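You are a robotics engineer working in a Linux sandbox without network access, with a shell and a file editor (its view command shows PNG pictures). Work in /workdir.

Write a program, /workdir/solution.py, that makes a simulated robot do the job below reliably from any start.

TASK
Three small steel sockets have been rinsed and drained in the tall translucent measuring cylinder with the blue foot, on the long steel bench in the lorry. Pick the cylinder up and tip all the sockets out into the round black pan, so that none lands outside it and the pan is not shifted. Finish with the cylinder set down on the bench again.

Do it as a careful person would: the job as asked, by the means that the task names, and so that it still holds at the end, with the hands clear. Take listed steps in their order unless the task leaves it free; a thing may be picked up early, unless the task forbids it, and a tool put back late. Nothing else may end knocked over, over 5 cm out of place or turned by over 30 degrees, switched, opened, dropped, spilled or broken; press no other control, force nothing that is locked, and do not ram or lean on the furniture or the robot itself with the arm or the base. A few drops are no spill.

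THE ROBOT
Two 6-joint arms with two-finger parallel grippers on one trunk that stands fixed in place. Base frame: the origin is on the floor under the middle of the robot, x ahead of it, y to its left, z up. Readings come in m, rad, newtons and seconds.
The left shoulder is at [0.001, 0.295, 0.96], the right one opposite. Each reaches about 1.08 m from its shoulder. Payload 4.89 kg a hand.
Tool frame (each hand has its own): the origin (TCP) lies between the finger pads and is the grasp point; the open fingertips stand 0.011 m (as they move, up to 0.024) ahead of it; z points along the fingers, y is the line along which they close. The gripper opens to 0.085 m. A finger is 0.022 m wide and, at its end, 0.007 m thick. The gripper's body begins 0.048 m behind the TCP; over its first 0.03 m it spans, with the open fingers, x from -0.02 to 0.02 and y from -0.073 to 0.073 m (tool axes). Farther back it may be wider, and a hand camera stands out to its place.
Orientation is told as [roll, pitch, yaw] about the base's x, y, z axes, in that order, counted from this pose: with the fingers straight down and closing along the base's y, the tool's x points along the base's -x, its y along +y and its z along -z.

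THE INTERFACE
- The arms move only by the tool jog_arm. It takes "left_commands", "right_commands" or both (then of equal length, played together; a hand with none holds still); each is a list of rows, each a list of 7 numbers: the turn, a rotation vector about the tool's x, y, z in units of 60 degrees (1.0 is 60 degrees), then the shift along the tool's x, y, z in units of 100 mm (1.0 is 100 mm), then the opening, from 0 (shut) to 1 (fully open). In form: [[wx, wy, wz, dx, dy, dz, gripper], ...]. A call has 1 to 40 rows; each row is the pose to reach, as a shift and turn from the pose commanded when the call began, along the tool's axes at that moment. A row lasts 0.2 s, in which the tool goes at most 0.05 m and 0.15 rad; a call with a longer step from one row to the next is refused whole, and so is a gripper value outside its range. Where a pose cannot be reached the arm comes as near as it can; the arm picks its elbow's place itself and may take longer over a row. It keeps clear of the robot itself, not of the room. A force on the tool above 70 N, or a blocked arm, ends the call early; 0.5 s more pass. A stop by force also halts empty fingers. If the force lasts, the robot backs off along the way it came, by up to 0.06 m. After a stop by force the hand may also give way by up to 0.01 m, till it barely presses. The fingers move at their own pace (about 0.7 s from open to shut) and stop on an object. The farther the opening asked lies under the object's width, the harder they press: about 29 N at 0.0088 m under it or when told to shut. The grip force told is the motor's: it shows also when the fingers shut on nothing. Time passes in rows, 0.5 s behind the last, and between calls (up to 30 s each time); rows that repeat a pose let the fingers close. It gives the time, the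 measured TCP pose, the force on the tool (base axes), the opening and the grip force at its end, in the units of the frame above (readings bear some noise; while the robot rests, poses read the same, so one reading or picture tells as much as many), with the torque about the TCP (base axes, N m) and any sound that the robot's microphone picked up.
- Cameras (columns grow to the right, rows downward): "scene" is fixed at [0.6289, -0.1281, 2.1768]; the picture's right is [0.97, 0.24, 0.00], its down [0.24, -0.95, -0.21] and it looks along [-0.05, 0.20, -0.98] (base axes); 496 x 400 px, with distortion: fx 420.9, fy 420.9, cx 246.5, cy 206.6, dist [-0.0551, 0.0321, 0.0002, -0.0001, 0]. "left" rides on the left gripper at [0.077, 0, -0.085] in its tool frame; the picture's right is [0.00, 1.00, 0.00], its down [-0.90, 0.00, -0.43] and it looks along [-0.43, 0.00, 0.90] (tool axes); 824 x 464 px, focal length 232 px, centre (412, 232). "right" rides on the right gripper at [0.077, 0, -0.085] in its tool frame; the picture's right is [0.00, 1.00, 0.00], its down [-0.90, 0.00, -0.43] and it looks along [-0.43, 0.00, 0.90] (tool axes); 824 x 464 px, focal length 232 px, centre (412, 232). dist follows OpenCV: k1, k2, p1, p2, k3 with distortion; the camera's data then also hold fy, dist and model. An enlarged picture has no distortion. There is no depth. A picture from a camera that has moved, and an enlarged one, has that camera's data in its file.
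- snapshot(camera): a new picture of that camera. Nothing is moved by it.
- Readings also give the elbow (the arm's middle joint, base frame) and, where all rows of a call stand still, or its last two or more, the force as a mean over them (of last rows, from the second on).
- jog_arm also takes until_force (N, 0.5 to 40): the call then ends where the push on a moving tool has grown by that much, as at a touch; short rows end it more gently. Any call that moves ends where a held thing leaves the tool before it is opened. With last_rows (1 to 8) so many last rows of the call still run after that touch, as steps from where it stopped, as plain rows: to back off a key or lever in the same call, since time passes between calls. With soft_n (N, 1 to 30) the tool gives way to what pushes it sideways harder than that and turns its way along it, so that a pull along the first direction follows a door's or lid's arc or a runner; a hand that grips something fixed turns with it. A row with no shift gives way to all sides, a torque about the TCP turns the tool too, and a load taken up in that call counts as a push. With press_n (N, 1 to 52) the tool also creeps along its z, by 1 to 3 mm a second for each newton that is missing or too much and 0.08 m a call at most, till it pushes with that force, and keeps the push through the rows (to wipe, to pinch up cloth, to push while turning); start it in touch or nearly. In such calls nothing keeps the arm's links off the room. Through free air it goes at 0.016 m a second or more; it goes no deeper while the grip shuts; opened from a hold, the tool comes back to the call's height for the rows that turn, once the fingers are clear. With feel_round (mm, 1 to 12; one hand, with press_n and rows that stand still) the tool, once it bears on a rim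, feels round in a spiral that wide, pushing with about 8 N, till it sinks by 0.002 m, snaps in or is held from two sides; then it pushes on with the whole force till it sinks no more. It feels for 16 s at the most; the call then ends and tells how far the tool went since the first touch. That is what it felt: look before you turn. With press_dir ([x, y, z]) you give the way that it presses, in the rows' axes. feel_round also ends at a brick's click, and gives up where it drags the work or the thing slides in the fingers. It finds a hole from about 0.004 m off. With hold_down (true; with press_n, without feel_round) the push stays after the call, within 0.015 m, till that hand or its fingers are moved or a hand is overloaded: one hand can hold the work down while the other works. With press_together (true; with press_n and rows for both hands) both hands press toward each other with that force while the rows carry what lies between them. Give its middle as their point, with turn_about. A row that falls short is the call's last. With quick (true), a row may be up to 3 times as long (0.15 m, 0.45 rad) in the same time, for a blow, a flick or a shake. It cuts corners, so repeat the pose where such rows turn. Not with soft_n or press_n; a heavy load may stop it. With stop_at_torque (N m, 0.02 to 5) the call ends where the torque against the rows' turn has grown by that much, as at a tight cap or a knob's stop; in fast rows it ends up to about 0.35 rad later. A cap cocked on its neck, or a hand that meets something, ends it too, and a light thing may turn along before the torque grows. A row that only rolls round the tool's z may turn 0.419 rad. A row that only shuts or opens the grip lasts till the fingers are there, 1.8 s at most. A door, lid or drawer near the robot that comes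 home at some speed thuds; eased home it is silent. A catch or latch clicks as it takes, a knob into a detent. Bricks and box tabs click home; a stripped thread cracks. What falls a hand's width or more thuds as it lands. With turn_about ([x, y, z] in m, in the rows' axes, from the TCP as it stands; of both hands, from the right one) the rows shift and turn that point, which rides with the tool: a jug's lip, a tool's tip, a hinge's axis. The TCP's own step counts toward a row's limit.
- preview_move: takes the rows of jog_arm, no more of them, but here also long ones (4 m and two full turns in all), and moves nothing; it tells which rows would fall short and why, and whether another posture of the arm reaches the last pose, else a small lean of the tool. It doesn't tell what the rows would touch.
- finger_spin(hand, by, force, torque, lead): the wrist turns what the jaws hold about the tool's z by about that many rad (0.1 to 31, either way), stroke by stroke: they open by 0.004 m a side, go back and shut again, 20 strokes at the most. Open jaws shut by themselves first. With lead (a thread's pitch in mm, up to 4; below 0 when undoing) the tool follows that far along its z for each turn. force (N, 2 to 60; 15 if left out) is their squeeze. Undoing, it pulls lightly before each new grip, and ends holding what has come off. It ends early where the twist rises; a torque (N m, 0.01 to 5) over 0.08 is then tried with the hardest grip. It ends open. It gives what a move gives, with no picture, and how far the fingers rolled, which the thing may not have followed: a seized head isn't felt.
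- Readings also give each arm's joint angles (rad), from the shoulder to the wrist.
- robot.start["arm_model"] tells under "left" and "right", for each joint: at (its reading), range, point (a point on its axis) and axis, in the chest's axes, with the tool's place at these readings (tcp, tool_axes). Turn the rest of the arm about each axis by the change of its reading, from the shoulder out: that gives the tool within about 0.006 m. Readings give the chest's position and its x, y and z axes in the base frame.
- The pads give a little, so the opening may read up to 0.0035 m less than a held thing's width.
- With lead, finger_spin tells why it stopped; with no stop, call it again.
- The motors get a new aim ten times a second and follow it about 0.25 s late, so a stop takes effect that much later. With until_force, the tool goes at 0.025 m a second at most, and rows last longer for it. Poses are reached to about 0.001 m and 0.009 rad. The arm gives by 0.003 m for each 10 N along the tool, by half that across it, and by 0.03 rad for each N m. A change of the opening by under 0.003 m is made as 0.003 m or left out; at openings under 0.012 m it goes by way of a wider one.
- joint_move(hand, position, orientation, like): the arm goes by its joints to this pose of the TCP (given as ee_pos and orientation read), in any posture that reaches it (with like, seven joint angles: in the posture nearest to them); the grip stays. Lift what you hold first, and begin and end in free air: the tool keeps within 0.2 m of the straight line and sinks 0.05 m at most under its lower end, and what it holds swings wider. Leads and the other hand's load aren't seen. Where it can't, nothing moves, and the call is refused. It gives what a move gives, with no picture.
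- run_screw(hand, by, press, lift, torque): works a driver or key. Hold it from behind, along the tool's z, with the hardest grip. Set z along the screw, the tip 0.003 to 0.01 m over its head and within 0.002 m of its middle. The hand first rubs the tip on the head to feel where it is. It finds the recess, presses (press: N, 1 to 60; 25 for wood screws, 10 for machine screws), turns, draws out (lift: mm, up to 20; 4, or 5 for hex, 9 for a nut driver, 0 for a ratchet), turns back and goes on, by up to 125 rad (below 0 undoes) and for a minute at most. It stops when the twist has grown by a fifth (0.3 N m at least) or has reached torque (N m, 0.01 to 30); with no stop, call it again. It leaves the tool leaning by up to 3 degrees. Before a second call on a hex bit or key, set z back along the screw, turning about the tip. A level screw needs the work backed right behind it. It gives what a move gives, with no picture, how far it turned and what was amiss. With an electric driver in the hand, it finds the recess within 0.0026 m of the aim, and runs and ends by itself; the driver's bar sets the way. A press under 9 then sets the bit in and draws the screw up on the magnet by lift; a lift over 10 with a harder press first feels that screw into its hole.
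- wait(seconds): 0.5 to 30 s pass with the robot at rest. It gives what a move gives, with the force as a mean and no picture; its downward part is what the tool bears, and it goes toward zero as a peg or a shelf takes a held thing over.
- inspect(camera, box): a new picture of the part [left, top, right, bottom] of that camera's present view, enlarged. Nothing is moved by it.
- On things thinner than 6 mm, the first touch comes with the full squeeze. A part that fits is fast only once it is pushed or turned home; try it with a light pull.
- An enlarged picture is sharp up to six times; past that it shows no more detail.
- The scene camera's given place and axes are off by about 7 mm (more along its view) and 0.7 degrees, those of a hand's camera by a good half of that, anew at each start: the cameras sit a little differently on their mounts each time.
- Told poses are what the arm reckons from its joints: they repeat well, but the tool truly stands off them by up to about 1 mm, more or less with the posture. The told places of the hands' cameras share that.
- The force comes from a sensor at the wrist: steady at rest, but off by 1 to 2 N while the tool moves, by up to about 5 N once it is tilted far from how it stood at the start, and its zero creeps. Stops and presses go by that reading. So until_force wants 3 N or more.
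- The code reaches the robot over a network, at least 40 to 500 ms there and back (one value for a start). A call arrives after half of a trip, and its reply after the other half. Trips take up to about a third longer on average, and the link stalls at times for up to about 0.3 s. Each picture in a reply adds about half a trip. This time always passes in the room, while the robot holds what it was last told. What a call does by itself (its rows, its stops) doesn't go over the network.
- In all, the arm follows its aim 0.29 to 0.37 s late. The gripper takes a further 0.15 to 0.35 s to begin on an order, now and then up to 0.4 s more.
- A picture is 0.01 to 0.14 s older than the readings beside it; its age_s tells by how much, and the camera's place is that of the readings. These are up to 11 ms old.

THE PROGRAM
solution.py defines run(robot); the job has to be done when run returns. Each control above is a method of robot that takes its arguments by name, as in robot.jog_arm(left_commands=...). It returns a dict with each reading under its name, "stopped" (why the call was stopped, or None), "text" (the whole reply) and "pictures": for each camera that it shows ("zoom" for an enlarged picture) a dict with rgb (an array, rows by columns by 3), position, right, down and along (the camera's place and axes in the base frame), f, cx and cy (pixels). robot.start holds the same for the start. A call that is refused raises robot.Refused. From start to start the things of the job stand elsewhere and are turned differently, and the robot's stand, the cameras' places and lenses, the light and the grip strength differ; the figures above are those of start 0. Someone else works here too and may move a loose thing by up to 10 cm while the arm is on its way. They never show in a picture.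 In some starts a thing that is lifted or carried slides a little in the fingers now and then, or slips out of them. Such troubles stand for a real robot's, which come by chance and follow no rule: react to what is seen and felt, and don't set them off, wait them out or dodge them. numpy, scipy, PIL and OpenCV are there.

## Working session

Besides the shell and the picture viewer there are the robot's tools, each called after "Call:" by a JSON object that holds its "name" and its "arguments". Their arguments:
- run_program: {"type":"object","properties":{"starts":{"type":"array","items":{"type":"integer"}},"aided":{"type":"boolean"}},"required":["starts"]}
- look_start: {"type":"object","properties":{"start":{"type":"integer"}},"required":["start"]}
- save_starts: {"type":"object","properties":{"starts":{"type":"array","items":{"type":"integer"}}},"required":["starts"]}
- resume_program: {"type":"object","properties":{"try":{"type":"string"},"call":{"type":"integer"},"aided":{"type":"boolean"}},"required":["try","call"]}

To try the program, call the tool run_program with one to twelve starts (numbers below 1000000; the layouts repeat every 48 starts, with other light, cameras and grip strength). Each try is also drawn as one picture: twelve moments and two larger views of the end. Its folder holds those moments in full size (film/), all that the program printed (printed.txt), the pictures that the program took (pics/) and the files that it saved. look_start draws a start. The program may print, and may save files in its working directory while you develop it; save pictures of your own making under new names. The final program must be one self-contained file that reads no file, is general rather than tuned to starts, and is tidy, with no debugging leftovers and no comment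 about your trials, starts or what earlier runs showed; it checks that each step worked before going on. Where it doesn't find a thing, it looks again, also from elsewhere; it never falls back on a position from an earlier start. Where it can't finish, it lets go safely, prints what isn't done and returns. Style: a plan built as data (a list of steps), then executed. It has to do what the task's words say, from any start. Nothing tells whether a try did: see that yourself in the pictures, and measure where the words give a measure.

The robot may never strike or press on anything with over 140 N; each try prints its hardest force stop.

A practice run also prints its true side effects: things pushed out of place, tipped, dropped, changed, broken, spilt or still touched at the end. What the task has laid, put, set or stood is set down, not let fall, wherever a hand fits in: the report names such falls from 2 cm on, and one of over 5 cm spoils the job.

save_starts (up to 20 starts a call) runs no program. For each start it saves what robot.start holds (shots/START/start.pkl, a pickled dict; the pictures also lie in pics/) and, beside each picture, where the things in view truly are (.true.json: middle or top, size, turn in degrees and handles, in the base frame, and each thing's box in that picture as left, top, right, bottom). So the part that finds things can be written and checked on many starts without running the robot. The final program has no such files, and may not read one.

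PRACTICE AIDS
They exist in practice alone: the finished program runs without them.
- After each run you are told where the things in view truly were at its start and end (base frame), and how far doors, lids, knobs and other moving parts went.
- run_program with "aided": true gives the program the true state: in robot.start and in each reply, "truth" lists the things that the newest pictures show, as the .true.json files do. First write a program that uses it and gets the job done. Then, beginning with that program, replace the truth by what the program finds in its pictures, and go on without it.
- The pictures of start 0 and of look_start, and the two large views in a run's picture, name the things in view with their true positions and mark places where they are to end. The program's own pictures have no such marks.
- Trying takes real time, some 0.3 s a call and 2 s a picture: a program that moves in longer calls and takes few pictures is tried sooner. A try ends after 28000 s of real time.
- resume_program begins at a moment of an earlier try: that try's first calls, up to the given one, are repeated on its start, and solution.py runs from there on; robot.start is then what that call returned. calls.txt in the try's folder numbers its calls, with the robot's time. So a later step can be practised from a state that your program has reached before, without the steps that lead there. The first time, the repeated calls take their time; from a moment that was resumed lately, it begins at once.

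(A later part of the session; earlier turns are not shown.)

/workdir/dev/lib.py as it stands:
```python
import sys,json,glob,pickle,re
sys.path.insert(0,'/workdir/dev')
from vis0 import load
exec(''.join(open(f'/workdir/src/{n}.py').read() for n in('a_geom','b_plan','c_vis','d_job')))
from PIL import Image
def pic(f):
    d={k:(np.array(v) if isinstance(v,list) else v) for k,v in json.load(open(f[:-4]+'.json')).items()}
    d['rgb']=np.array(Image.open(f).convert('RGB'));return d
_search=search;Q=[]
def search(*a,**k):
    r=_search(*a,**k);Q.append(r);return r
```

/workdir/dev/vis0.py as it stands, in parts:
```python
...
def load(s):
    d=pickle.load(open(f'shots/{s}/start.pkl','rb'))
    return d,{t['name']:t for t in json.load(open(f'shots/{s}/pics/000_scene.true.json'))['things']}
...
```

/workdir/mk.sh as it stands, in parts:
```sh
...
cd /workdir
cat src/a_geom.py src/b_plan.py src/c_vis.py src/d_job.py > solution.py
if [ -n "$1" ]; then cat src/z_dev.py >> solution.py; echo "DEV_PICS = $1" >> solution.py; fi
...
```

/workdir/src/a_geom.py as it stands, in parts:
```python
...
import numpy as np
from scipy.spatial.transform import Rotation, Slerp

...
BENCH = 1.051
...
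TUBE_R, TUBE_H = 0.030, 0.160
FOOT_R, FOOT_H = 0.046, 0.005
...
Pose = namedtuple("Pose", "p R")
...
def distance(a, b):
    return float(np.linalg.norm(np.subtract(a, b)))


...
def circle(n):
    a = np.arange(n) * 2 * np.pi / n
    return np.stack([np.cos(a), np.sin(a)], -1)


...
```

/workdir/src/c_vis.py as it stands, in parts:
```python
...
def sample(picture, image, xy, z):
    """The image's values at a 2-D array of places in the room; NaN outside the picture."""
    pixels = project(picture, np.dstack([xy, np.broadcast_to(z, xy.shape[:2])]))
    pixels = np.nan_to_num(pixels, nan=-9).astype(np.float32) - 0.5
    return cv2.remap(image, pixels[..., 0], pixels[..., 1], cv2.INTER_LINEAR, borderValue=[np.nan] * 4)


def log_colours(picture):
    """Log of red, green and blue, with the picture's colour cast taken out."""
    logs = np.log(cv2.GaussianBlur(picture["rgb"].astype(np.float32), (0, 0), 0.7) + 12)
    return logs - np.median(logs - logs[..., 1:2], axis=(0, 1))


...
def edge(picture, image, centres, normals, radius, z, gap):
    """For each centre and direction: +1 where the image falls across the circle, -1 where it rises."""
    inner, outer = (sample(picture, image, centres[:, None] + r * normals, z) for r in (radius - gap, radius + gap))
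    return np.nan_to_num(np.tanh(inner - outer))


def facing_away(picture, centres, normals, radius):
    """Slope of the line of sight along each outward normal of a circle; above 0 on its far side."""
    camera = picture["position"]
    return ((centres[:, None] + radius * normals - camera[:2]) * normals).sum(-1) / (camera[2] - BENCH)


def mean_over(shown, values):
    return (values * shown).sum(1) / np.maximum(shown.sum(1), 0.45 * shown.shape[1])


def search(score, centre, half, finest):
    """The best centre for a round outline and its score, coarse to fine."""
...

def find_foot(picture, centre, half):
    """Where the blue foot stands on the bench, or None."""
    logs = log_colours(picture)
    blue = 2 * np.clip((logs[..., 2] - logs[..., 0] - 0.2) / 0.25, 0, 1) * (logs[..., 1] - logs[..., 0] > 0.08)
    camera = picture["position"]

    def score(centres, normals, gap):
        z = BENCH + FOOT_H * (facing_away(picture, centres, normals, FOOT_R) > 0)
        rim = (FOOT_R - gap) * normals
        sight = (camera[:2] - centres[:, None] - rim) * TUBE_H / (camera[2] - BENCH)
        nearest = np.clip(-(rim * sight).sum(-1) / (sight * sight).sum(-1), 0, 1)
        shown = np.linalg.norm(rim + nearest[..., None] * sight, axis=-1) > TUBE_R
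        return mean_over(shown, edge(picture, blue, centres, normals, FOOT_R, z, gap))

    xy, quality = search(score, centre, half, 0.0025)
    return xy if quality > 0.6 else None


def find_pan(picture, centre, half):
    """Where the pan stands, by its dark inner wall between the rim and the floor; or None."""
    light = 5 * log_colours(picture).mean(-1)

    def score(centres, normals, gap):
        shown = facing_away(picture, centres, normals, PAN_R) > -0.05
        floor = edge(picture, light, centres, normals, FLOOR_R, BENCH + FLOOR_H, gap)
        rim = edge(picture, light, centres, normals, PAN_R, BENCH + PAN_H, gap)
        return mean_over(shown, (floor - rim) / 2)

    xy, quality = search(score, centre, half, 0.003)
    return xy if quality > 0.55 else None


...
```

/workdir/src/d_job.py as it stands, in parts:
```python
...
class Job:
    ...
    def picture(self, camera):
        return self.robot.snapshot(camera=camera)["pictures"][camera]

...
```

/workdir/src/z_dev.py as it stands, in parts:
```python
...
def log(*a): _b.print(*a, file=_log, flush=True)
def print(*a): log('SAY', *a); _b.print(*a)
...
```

View /workdir/dev/t.png

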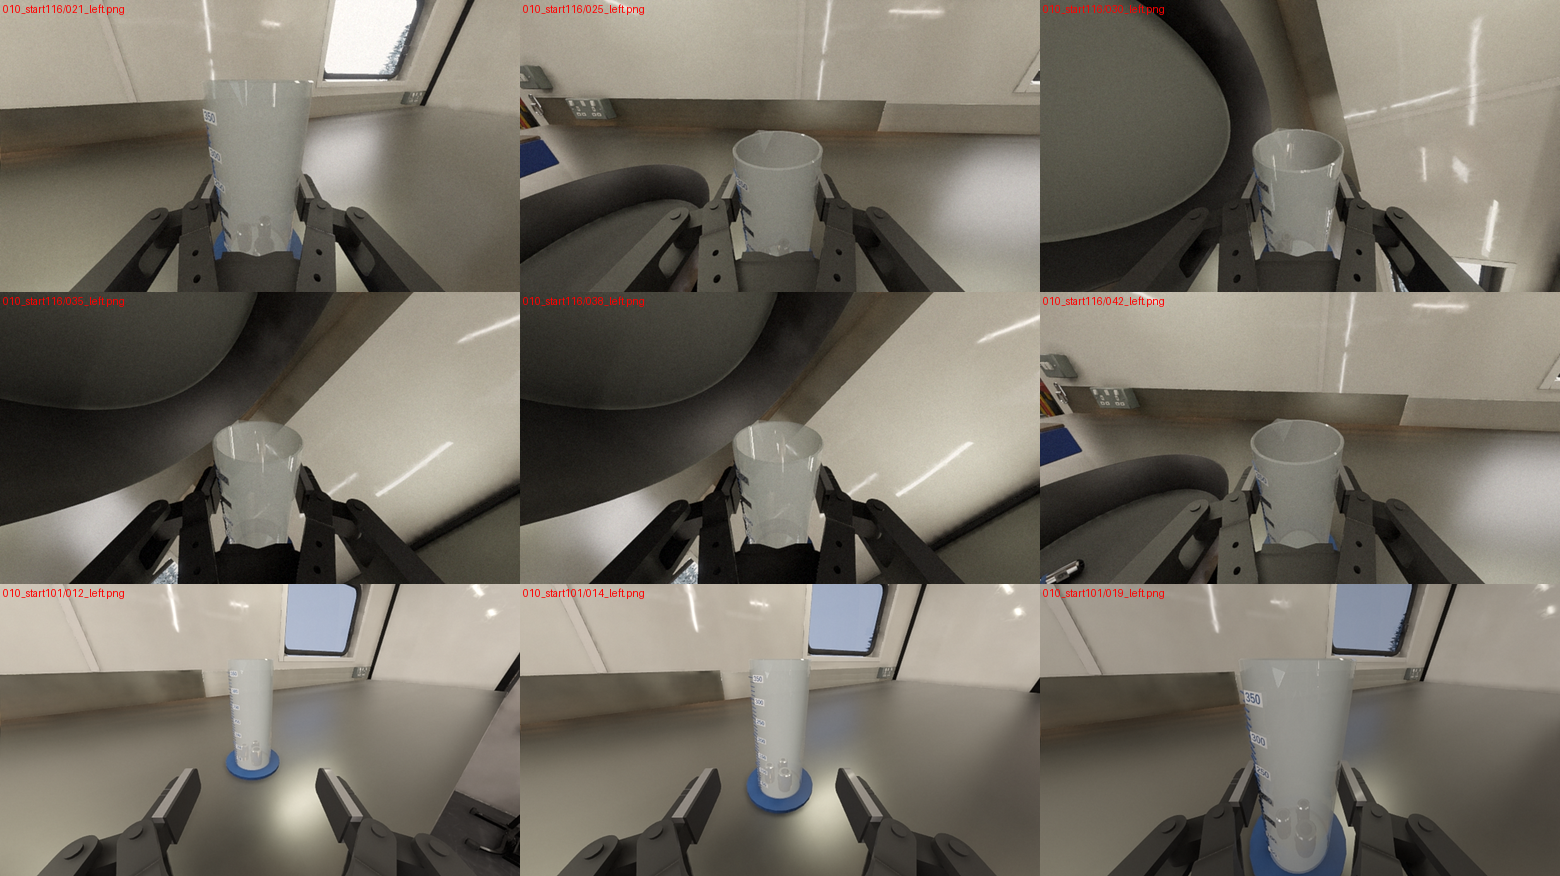

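```bash
cd /workdir; python3 - <<'E'
s=open('src/c_vis.py').read()
a=s.index('def find_foot');b=s.index('def find_pan')
s=s[:a]+'''def blueness(picture):
    logs = log_colours(picture)
    return (logs[..., 2] - logs[..., 0]) * (logs[..., 1] - logs[..., 0] > 0.08)


def foot_outline(picture, centres, normals):
    """Height of the foot's outline as the camera sees it, and where the tube does not hide it."""
    camera = picture["position"]
    rim = (FOOT_R - 0.004) * normals
    sight = (camera[:2] - centres[:, None] - rim) * TUBE_H / (camera[2] - BENCH)
    nearest = np.clip(-(rim * sight).sum(-1) / (sight * sight).sum(-1), 0, 1)
    shown = np.linalg.norm(rim + nearest[..., None] * sight, axis=-1) > TUBE_R
    return BENCH + FOOT_H * (facing_away(picture, centres, normals, FOOT_R) > 0), shown


def find_foot(picture, centre, half):
    """Where the blue foot stands on the bench, or None."""
    blue = 2 * np.clip((blueness(picture) - 0.2) / 0.25, 0, 1)

    def score(centres, normals, gap):
        z, shown = foot_outline(picture, centres, normals)
        return mean_over(shown, edge(picture, blue, centres, normals, FOOT_R, z, gap))

    xy, quality = search(score, centre, half, 0.003)
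    return xy if quality > 0.6 else None


def range_foot(picture, xy):
    """Corrects the foot's place in a close view by its apparent size, which the camera's mount cannot falsify."""
    normals, radii = circle(180), FOOT_R + np.arange(-0.008, 0.008, 0.0002)
    (z,), (shown,) = foot_outline(picture, xy[None], normals)
    normals, z = normals[shown], z[shown]
    rgb = picture["rgb"].astype(np.float32)
    profiles = sample(picture, rgb[..., 2] - rgb[..., 0], xy + radii[:, None] * normals[:, None], z[:, None])
    falls = -gaussian_filter1d(np.nan_to_num(profiles), 4, axis=1, order=1)
    points = radii[falls.argmax(1), None] * normals
    fit = least_squares(lambda v: np.linalg.norm(points - v[:2], axis=1) - v[2], [0, 0, FOOT_R],
                        loss="cauchy", f_scale=0.0007).x
    camera = picture["position"][:2]
    return camera + (xy + fit[:2] - camera) / np.clip(fit[2] / FOOT_R, 0.88, 1.12)


'''+s[b:]
open('src/c_vis.py','w').write(s)
s=open('src/a_geom.py').read()
s=s.replace("from scipy.spatial","from scipy.ndimage import gaussian_filter1d\nfrom scipy.optimize import least_squares\nfrom scipy.spatial")
open('src/a_geom.py','w').write(s)
E
cat > dev/t.py <<'E'
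exec(open('dev/lib.py').read())
E=[]
for r in sorted(glob.glob('runs/009*')+glob.glob('runs/010*')):
    s=int(r.split('start')[1])%48;c=np.array(load(s)[1]['measuring cylinder']['centre'][:2]);e=[]
    for f in sorted(glob.glob(r+'/pics/0[01]*_[lr]*.png'))[2:4]:
        p=pic(f);xy=find_foot(p,c,.15);a=p['along'][:2]/np.linalg.norm(p['along'][:2]);M=np.array([a,[-a[1],a[0]]])
        e+=[*M@(xy-c),*M@(range_foot(p,xy)-c)]
    print(r,(np.array(e)*1e3).round(1))
    if len(e)==8:E.append(e)
print(np.mean(E,0).round(4),np.std(E,0).round(4))
E
python3 dev/t.py
```

```text
runs/009_start1 [-2.1  2.8  1.1  2.8 -2.3  2.1  0.3  2.5]
runs/009_start12 [5.1 0.9 6.6 1.  4.6 1.  6.6 1. ]
runs/009_start14 [-1.5 -0.4 -1.  -0.5 -2.6 -1.3 -1.  -0.5]
runs/009_start21 [-0.   1.8  3.6  1.2 -0.7  1.9  2.4  1.5]
runs/009_start26 [ 0.9 -1.1  8.5 -1.2  2.8 -1.4  8.6 -1.3]
runs/009_start3 [-1.3  1.5  0.1  0.9]
runs/009_start4 [-7.8 -4.5 -7.8 -4.5 -7.5 -4.9 -8.9 -4.1]
runs/009_start7 [-8.   0.   0.1  0.  -6.5  0.1 -0.5 -0.2]
runs/010_start101 [-16.7   1.6 -11.1   2.2 -15.9   2.1 -11.9   1.6]
runs/010_start102 [-2.2 -0.2  0.4 -0.4 -2.  -0.6 -0.1 -0.5]
runs/010_start105 [-2.8  2.8 -0.   3.5 -3.2  3.3 -0.5  3.9]
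runs/010_start106 [-5.4  4.   8.3  4.1 -1.9  3.9  8.4  4. ]
runs/010_start107 [ 7.4 -3.4  3.2 -3.   6.4 -2.2  3.  -2.4]
runs/010_start109 [-4.9  1.9 -0.1  2.5 -4.4  1.9 -0.5  2.1]
runs/010_start111 [-4.   3.2 -2.   2.8 -5.1  2.2 -2.5  2.7]
runs/010_start112 [-1.6 -2.8  7.5 -2.7  0.3 -2.   6.5 -2.4]
runs/010_start113 [-3.3 -2.6  0.7 -2.3 -3.2 -1.6  0.3 -2.2]
runs/010_start116 [-5.5  1.6  5.   1.5 -3.3  1.4  3.3  0.9]
[-0.0031  0.0003  0.0014  0.0004 -0.0026  0.0003  0.0008  0.0004] [0.0052 0.0024 0.0051 0.0024 0.0049 0.0023 0.0053 0.0023]
```

```bash
cd /workdir; cat >> src/c_vis.py <<'E'
def find_seat(picture, pose):
    """How the tube sits in the hand, from its outline: (height of the grasp on it, lean in rad), or None."""
    light = np.log(cv2.GaussianBlur(picture["rgb"].astype(np.float32).mean(-1), (0, 0), 1.2) + 12)
    flanks, rims = (np.tanh(np.abs(cv2.Sobel(light, -1, *order)) / 0.07) for order in ((1, 0), (0, 1)))
    eye = (picture["position"] - pose.p) @ pose.R
    arc = np.radians(np.r_[-60:61:10, 130:231:20])

    def score(seats, tolerance):
        top, aside, deep, lean = seats.T[..., None]

        def strength(image, along, angle):
            x, z = along + 0 * angle, -TUBE_R * np.cos(angle)
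            local = np.stack(np.broadcast_arrays(x * np.cos(lean) - z * np.sin(lean), aside + TUBE_R * np.sin(angle),
                                                 deep + x * np.sin(lean) + z * np.cos(lean)), -1)
            points = pose.p + local @ pose.R.T
            spread = cv2.GaussianBlur(cv2.dilate(image, np.ones((tolerance, tolerance))), (0, 0), tolerance / 4)
            return np.nan_to_num(sample(picture, spread, points[..., :2], points[..., 2])).mean(1)

        along = top * np.linspace(0.2, 1, 10)
        tangent = np.arccos(TUBE_R / (deep + along * lean - eye[2]))
        return (strength(flanks, along, tangent) + strength(flanks, along, -tangent) + 2 * strength(rims, top, arc)) / 4

    def around(best, *spans):
        return best + np.stack(np.meshgrid(*(np.linspace(-h, h, n) for h, n in spans)), -1).reshape(-1, 4)

    seats = around(np.array([0.06, 0, 0, 0]), (0.045, 61), (0.006, 5), (0.018, 10), (0.2, 9))
    best = seats[score(seats, 5).argmax()]
    seats = around(best, (0.003, 13), (0.002, 7), (0.004, 9), (0.05, 7))
    scores = score(seats, 1)
    return seats[scores.argmax()], scores.max()


E
cat > dev/seat.py <<'E'
exec(open('dev/lib.py').read())
import time
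def held(r):
    L=open(r+'/log.txt').read().split('\n');out=[]
    fs=sorted(glob.glob(r+'/pics/*_[lr]*.png'))[2:];ps=[pic(f) for f in fs];k=0
    for a,b in zip(L,L[1:]):
        m=re.match(r'([\d.]+) (jog_arm|wait) \w+ (\[.*?\]) w ([\d.]+)',a)
        if m and b.strip().startswith("{'cyl"):
            p=np.array(eval(m[3]));c=eval(b)['cylinder']
            while k<len(ps):
                q=ps[k];k+=1
                z=.9031*q['along']-.4295*q['down'];x=-.4295*q['along']-.9031*q['down'];R=np.array([x,q['right'],z]).T
                if distance(q['position'],p+R@[.077,0,-.085])<.004: out.append((fs[k-1],q,Pose(p,R),(np.array(c[0])-p)@R));break
    return out
if __name__=='__main__':
  for r in sorted(glob.glob('runs/009*')+glob.glob('runs/010*')):
    o=[];qs=[];ar=[];t0=time.time()
    for f,q,pose,c in held(r):
        s,k=find_seat(q,pose);o.append(round((s[0]-(c[0]+.08))*1e3));qs.append(k)
        ar.append(int((blueness(q)[340:,330:494]>.4).sum()))
    if o:print(r[5:],o,np.min(qs).round(2),ar,round((time.time()-t0)/len(o),1))
E
python3 dev/seat.py
```

```text
009_start1 [2, 1, 2] 0.8 [1418, 1429, 789] 0.3
009_start12 [2, 2, 3, 3, 0, 0, 0, -3, -4, -4, 0, -1, 0] 0.77 [441, 428, 436, 432, 987, 1012, 1033, 933, 768, 758, 1051, 1032, 1016] 0.3
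009_start14 [2, 3, 3, 2, 2, 1, 2, -4, 2] 0.77 [1551, 1543, 1465, 1403, 1274, 1275, 876, 736, 740] 0.3
009_start21 [1, 0, 1, -66, -55, -57, -52, 1, 0] 0.81 [904, 867, 1294, 1261, 1144, 1135, 1312, 1011, 1067] 0.3
009_start26 [-5, -4, -5, -4, -6, -7, -7, -4, -7, -5, -7, -7, -6] 0.87 [555, 551, 560, 546, 676, 688, 682, 637, 552, 553, 690, 700, 678] 0.3
009_start4 [6, 5, 9, 5, 6, 6, 8, 5, 5] 0.76 [2997, 3036, 3339, 2989, 2874, 2852, 3379, 3083, 3064] 0.3
009_start7 [-4, -4, -4, -3, -2, -2, -3, -4, -4] 0.84 [1838, 1813, 1922, 1685, 1708, 1711, 1976, 1856, 1877] 0.2
010_start101 [-1, -1, -1, 0, 1, 0, 0, -2, -1] 0.87 [5666, 5694, 6030, 5592, 5480, 5479, 6086, 6029, 5995] 0.2
010_start102 [3, 2, 2, 2, 5, 5, 3, 3, 3] 0.79 [1290, 1295, 1407, 1391, 1128, 1128, 1469, 1330, 1330] 0.2
010_start105 [1, 1, 0, 2, 3, 3, 1, 1, 1] 0.82 [1560, 1538, 1643, 1325, 1355, 1354, 1686, 1600, 1610] 0.3
010_start106 [-12, -9, -9, -10, 6, 6, 6, 6, 11, 11, 6, 6, 5] 0.79 [900, 867, 902, 824, 1455, 1515, 1547, 1438, 1324, 1324, 1559, 1536, 1488] 0.3
010_start107 [4, 5, 5, 5, 5, 5, 5, 5, 5] 0.85 [525, 520, 501, 507, 386, 386, 515, 548, 536] 0.2
010_start109 [0, -2, -1, 1, 1, 1, 1, -1, 0] 0.83 [1517, 1522, 1494, 1350, 1257, 1265, 1520, 1554, 1561] 0.2
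010_start111 [1, 1, 1, -53, 1, 1, 2, 2, 1] 0.81 [2265, 2239, 2355, 2266, 2020, 2016, 2396, 2247, 2247] 0.2
010_start112 [-4, -5, -5, -2, -3, -3, -5, -4, -5] 0.83 [712, 672, 757, 737, 659, 653, 803, 703, 735] 0.2
010_start113 [-1, 0, -1, 0, 0, 0, 0, -1, 0] 0.87 [1503, 1494, 1301, 1490, 1317, 1324, 1405, 1541, 1541] 0.3
010_start116 [-4, -4, -3, -8, -6, -2, -3, -4, -4] 0.86 [1109, 1107, 1, 84, 36, 39, 148, 103, 30] 0.2
```

```bash
cd /workdir && cat mk.sh && cat src/a_geom.py && cat src/b_plan.py
```

```text
#!/bin/bash
cd /workdir
cat src/a_geom.py src/b_plan.py src/c_vis.py src/d_job.py > solution.py
if [ -n "$1" ]; then cat src/z_dev.py >> solution.py; echo "DEV_PICS = $1" >> solution.py; fi
python3 -m py_compile solution.py
"""Tip the sockets out of the measuring cylinder into the pan, then stand the cylinder on the bench.

A level hand takes the cylinder from the side and rolls it over with the mouth low in the pan.
Where no arm reaches both things, one arm first stands the cylinder within reach of the other.
"""
import warnings
from collections import namedtuple

import cv2
import numpy as np
from scipy.ndimage import gaussian_filter1d
from scipy.optimize import least_squares
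from scipy.spatial.transform import Rotation, Slerp

# Sizes of the workplace and of the things, in metres.
BENCH = 1.051
BENCH_AREA = ((0.85, 0.05), (0.35, 0.70))       # middle and half size of the part that is searched
TUBE_R, TUBE_H = 0.030, 0.160
FOOT_R, FOOT_H = 0.046, 0.005
PAN_R, PAN_H, FLOOR_R, FLOOR_H = 0.118, 0.071, 0.106, 0.003
SOCKETS = 3

# How the cylinder is handled.
GRIP_H = 0.082                                  # height of the grasp over the foot's underside
LIFT = 0.04                                     # of the foot over the bench while it is carried
STANDOFF = 0.13                                 # of the hand before it goes in
TRANSIT = BENCH + TUBE_H + 0.09                 # height at which an empty hand clears everything
GAP = 0.012                                     # kept from the bench and the pan
DOUBT = 0.012                                   # in the pan's measured place
SAFE_TILT, FULL_TILT = 70, 130                  # degrees: nothing slides out yet; all slides out
OPEN, SHUT = 1.0, 0.0
SIDES = ("right", "left")

UP = np.array([0.0, 0.0, 1.0])
FINGERS_DOWN = np.diag([-1.0, 1.0, -1.0])
FINGERS_AHEAD = np.array([[0.0, 0.0, 1.0], [0.0, -1.0, 0.0], [1.0, 0.0, 0.0]])    # camera on top

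Pose = namedtuple("Pose", "p R")


# ------------------------------------------------------------------------------------- geometry

def turn(axis, angle):
    c, s = np.cos(angle), np.sin(angle)
    return np.array({"x": [[1, 0, 0], [0, c, -s], [0, s, c]],
                     "y": [[c, 0, s], [0, 1, 0], [-s, 0, c]],
                     "z": [[c, -s, 0], [s, c, 0], [0, 0, 1]]}[axis])


def level(xy, z, heading):
    return Pose(np.array([xy[0], xy[1], z]), turn("z", heading) @ FINGERS_AHEAD)


def shifted(pose, up=0.0, back=0.0):
    return Pose(pose.p + up * UP - back * pose.R[:, 2], pose.R)


def distance(a, b):
    return float(np.linalg.norm(np.subtract(a, b)))


def angle_between(a, b):
    return float(np.arccos(np.clip((np.trace(a.T @ b) - 1) / 2, -1, 1)))


def ease(t):
    t = np.clip(t, 0, 1)
    return t * t * (3 - 2 * t)


def circle(n):
    a = np.arange(n) * 2 * np.pi / n
    return np.stack([np.cos(a), np.sin(a)], -1)


def interpolate(poses, knots, at):
    points = np.array([pose.p for pose in poses])
    turns = Slerp(knots, Rotation.from_matrix([pose.R for pose in poses]))(at).as_matrix()
    places = np.stack([np.interp(at, knots, column) for column in points.T], -1)
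    return [Pose(p, R) for p, R in zip(places, turns)]


def line(a, b):
    """Closely spaced poses from a to b, both included."""
    n = int(max(distance(a.p, b.p) / 0.025, angle_between(a.R, b.R) / 0.1)) + 2
    return interpolate([a, b], [0, 1], np.linspace(0, 1, n))


class Arm:
    """Kinematics of one arm, from the robot's own description of its joints."""

    def __init__(self, model, chest):
        self.points = np.array(model["point"]) + chest
        self.axes = np.array(model["axis"])
        self.home = np.array(model["at"])
        self.limits = np.array(model["range"])
        self.tool = Pose(np.array(model["tcp"]) + chest, np.array(model["tool_axes"]).T)
        self.base, self.mirror = self.points[0], np.sign(self.axes[0, 2])
        across = self.axes[1]
        self.upper, self.fore = (np.linalg.norm(np.cross(self.points[j] - self.points[i], across))
                                 for i, j in ((1, 3), (3, 4)))
        self.offset = (self.tool.p - self.base) @ across
        self.knuckle = abs((self.points[6] - self.points[5]) @ self.axes[5])
        self.hand = abs((self.tool.p - self.points[5]) @ self.axes[6])

    def forward(self, joints):
        p, R = self.tool
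        for point, axis, by in list(zip(self.points, self.axes, joints - self.home))[::-1]:
            Q = Rotation.from_rotvec(axis * by).as_matrix()
            p, R = point + Q @ (p - point), Q @ R
        return Pose(p, R)

    def solve(self, route):
        """Joint angles (elbow up, forearm over the hand) and points on the links along a route.

        None where a pose is out of reach or near a limit or a singular posture.
        """
        p, R = np.array([pose.p for pose in route]), np.array([pose.R for pose in route])
        fingers = R[:, :, 2]
        wrist = p - self.hand * fingers - self.base
        radius = np.hypot(wrist[:, 0], wrist[:, 1])
        if radius.min() < abs(self.offset) + 0.06:
            return None
        swing = np.arctan2(wrist[:, 1], wrist[:, 0]) - np.arcsin(self.offset / radius)
        out = np.stack([np.cos(swing), np.sin(swing), 0 * swing], -1)
        across = np.cross(UP, out)
        hang = np.cross(across, fingers)
        sine = np.linalg.norm(hang, axis=1)
        if sine.min() < 0.45:
            return None
        hang /= sine[:, None]
        end = wrist - self.knuckle * hang
        ahead, high = (end * out).sum(1), end[:, 2]
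        bend = (ahead ** 2 + high ** 2 - self.upper ** 2 - self.fore ** 2) / (2 * self.upper * self.fore)
        if bend.max() > np.cos(0.25) or bend.min() < np.cos(2.55):
            return None
        q3 = np.arccos(bend)
        q2 = np.arctan2(ahead, high) - np.arctan2(self.fore * np.sin(q3), self.upper + self.fore * bend)
        q4 = q2 + q3 - np.arctan2(-hang[:, 2], (hang * out).sum(1))
        q5 = np.arctan2(-sine, self.mirror * (fingers * across).sum(1))
        q6 = np.arctan2(self.mirror * (R[:, :, 1] * hang).sum(1), -(R[:, :, 0] * hang).sum(1))
        joints = np.stack([self.mirror * swing, q2, 0 * q2, q3, q4, q5, q6], -1)
        slack = np.minimum(joints - self.limits[:, 0], self.limits[:, 1] - joints)
        if np.delete(slack, 2, axis=1).min() < 0.1:
            return None
        elbow = self.upper * (np.sin(q2)[:, None] * out + np.cos(q2)[:, None] * UP)
        links = [elbow + t * (end - self.offset * across - elbow) for t in (0, 0.25, 0.5, 0.75, 1)]
        return joints, self.base + np.concatenate(links + [end, wrist])


# ------------------------------------------------------------------------------------- routes

def hand_shape(opening):
    """Balls (x, y, z, radius in the tool's frame) that enclose the hand, its camera and the wrist."""
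    half = [(0, opening / 2 + 0.004, 0.010, 0.014), (0, opening / 2 + 0.006, -0.010, 0.016),
            (0, opening / 2 + 0.012, -0.032, 0.020), (0, opening / 4 + 0.031, -0.060, 0.023),
            (0, 0.025, -0.085, 0.032), (0.072, 0.025, -0.095, 0.024)]
    body = [(0, 0, z, 0.042) for z in (-0.11, -0.14, -0.17)]
    wrist = [(0, 0, z, 0.052) for z in (-0.20, -0.23, -0.26)]
    return np.array(half + [(x, -y, z, r) for x, y, z, r in half] + body + wrist)


def cylinder_shape(grip_h):
    """Points on the held cylinder, as balls of no size in the tool's frame."""
    rings = [(0, FOOT_R), (FOOT_H, FOOT_R)] + [(h, TUBE_R) for h in np.linspace(0.02, TUBE_H, 10)]
    return np.array([(h - grip_h, r * c, r * s, 0) for h, r in rings for c, s in circle(16)])


def balls(route, shape):
    return np.array([pose.p + shape[:, :3] @ pose.R.T for pose in route]), shape[:, 3]


def shortfall(route, shape, pan):
    """By how much each pose has to rise to keep its gap from the bench and from the pan's wall."""
    centres, radii = balls(route, shape)
    reach = radii + GAP
    radial = np.linalg.norm(centres[..., :2] - pan, axis=-1)
    aside = np.maximum(np.abs(radial - (PAN_R + FLOOR_R) / 2) - (PAN_R - FLOOR_R) / 2 - DOUBT, 0)
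    over_rim = BENCH + PAN_H + np.sqrt(np.maximum(reach ** 2 - aside ** 2, 0))
    return (np.where(aside < reach, over_rim, BENCH + FLOOR_H + reach) - centres[..., 2]).max(1)


def raised(route, rise, slope):
    """The route lifted by at least `rise`, changing by no more than `slope` from pose to pose."""
    index = np.arange(len(route))
    rise = (rise - slope * np.abs(index[:, None] - index)).max(1)
    return [shifted(pose, up=up) for pose, up in zip(route, rise)]


Pour = namedtuple("Pour", "heading hand dip short")


class Planner:
    """Finds routes that the arms can follow and that keep clear of the bench, pan and vice."""

    TILTS = np.arange(0, FULL_TILT + 1, 5)

    def __init__(self, arms):
        self.arms = arms
        self.pan = None
        self.vice = np.inf                      # y of its near side
        self.grip_h = GRIP_H

    def loaded(self):
        return np.vstack([hand_shape(2 * TUBE_R), cylinder_shape(self.grip_h)])

    def joints(self, side, route, shape):
        """Joint angles along a route, or None where the arm cannot follow it freely."""
        solved = self.arms[side].solve(route)
        if solved is None:
            return None
        joints, links = solved
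        centres, radii = balls(route, shape)
        links = links[links[:, 0] > 0.42]
        if (centres[..., 1] + radii).max() > self.vice - GAP or np.any(links[:, 1] > self.vice - 0.06):
            return None
        return None if np.any(links[:, 2] < BENCH + 0.075) else joints

    def headings(self, side, xy):
        away = xy - self.arms[side].base[:2]
        return np.arctan2(away[1], away[0]) + np.radians(np.arange(-60, 61, 7.5))

    def grasp_cost(self, side, xy, heading):
        """How awkward it is to take or leave the cylinder at xy that way; inf if it cannot be done."""
        at = level(xy, BENCH + GRIP_H, heading)
        way_in = [shifted(at, back=back) for back in np.linspace(STANDOFF, 0, 6)]
        above = [level(way_in[0].p, TRANSIT, heading), shifted(at, up=LIFT)]
        shape = hand_shape(0.085)
        joints = self.joints(side, above + way_in, shape)
        if joints is None or shortfall(way_in, shape, self.pan).max() > 0:
            return np.inf
        centres, radii = balls(way_in, shape)
        room = (np.linalg.norm(centres[..., :2] - self.pan, axis=-1) - radii).min() - PAN_R
        return (0.3 * abs(joints[-1, 5] + np.pi / 2) + 10 * max(0.07 - room, 0)
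                + 2 * max(0.7 - joints[:, 3].min(), 0) + 2 * max(joints[:, 3].max() - 2.2, 0))

    def grasp(self, side, xy):
        """(cost, heading) of the best way to the cylinder at xy."""
        return min((self.grasp_cost(side, xy, heading), heading) for heading in self.headings(side, xy))

    def pour_route(self, pour):
        """One pose for each of TILTS: upright beside the pan at first, then mouth down inside it."""
        swing = turn("z", pour.heading)
        ahead, flow = swing[:, 0], pour.hand * swing[:, 1]
        lip = np.array([TUBE_H - self.grip_h, -pour.hand * TUBE_R, 0])
        route = []
        for tilt in self.TILTS:
            done = ease(tilt / 90)
            R = swing @ turn("y", pour.dip * done) @ turn("x", -pour.hand * np.radians(tilt)) @ FINGERS_AHEAD
            behind = 0.025 + (1 - ease(tilt / 80)) * (PAN_R + FOOT_R - TUBE_R + 0.01)
            place = np.append(self.pan, BENCH) - behind * flow - pour.short * ahead
            route.append(Pose(place - R @ lip, R))
        heights = np.array([pose.p[2] for pose in route])
        rise = shortfall(route, self.loaded(), self.pan)
        heights_needed = np.maximum(heights + rise, (BENCH + self.grip_h + LIFT) * (self.TILTS < 30))
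        flat = [shifted(pose, up=-z) for pose, z in zip(route, heights)]
        return raised(flat, heights_needed, 0.008)

    def pour_cost(self, side, pour):
        route = self.pour_route(pour)
        joints = self.joints(side, route, self.loaded())
        if joints is None:
            return np.inf
        sliding = [pose for pose, tilt in zip(route, self.TILTS) if 100 <= tilt <= 120]
        fall = balls(sliding, cylinder_shape(self.grip_h)[-16:])[0][..., 2].min(1).mean() - BENCH
        near_edge = max(self.pan[0] - 0.04 - route[0].p[0], 0)
        return (15 * fall + 6 * pour.short + 5 * near_edge + 0.2 * abs(joints[0, 5] + np.pi / 2)
                + 2 * max(0.55 - joints[:, 3].min(), 0))

    def pour(self, side, start):
        """(cost, Pour) of the best way to empty the cylinder that now is at `start`."""
        options = []
        for heading in self.headings(side, self.pan)[::2]:
            hand = 1 if (self.pan - start) @ turn("z", heading)[:2, 1] > 0 else -1
            options += [Pour(heading, hand, np.radians(dip), short)
                        for dip in (30, 20, 10, 0) for short in (0, 0.025, 0.05)]
        return min((self.pour_cost(side, pour), pour) for pour in options)

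    def carry_route(self, side, a, b):
        """From a to b with the cylinder upright, rising where something would graze the pan."""
        route = line(a, b)
        route = raised(route, np.maximum(shortfall(route, self.loaded(), self.pan), 0), 0.02) + [b]
        return route if self.joints(side, route, self.loaded()) is not None else None

    def spots(self, xy):
        """Free places on the bench: between the place where the cylinder stood and the pan."""
        span = distance(xy, self.pan)
        along = (xy - self.pan) / span
        across = np.array([-along[1], along[0]])
        return [self.pan + d * along + e * across
                for d in np.arange(PAN_R + FOOT_R + 0.05, span, 0.03) for e in (0, -0.04, 0.04)
                if e * across[0] >= 0 or min(xy[0], self.pan[0]) > 0.75]

    def share(self, xy):
        """(cost, arm that pours, arm that first brings the cylinder over or None, place for that)."""
        options = []
        for side, other in (SIDES, SIDES[::-1]):
            pouring = self.pour(side, xy)[0]
            options.append((pouring + self.grasp(side, xy)[0], side, None, xy))
            fetching = self.grasp(other, xy)[0]
            if np.isfinite(pouring + fetching):
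                options += [(2 + pouring + fetching + self.grasp(other, spot)[0] + self.grasp(side, spot)[0],
                             side, other, spot) for spot in self.spots(xy)]
        return min(options, key=lambda option: option[0])
```

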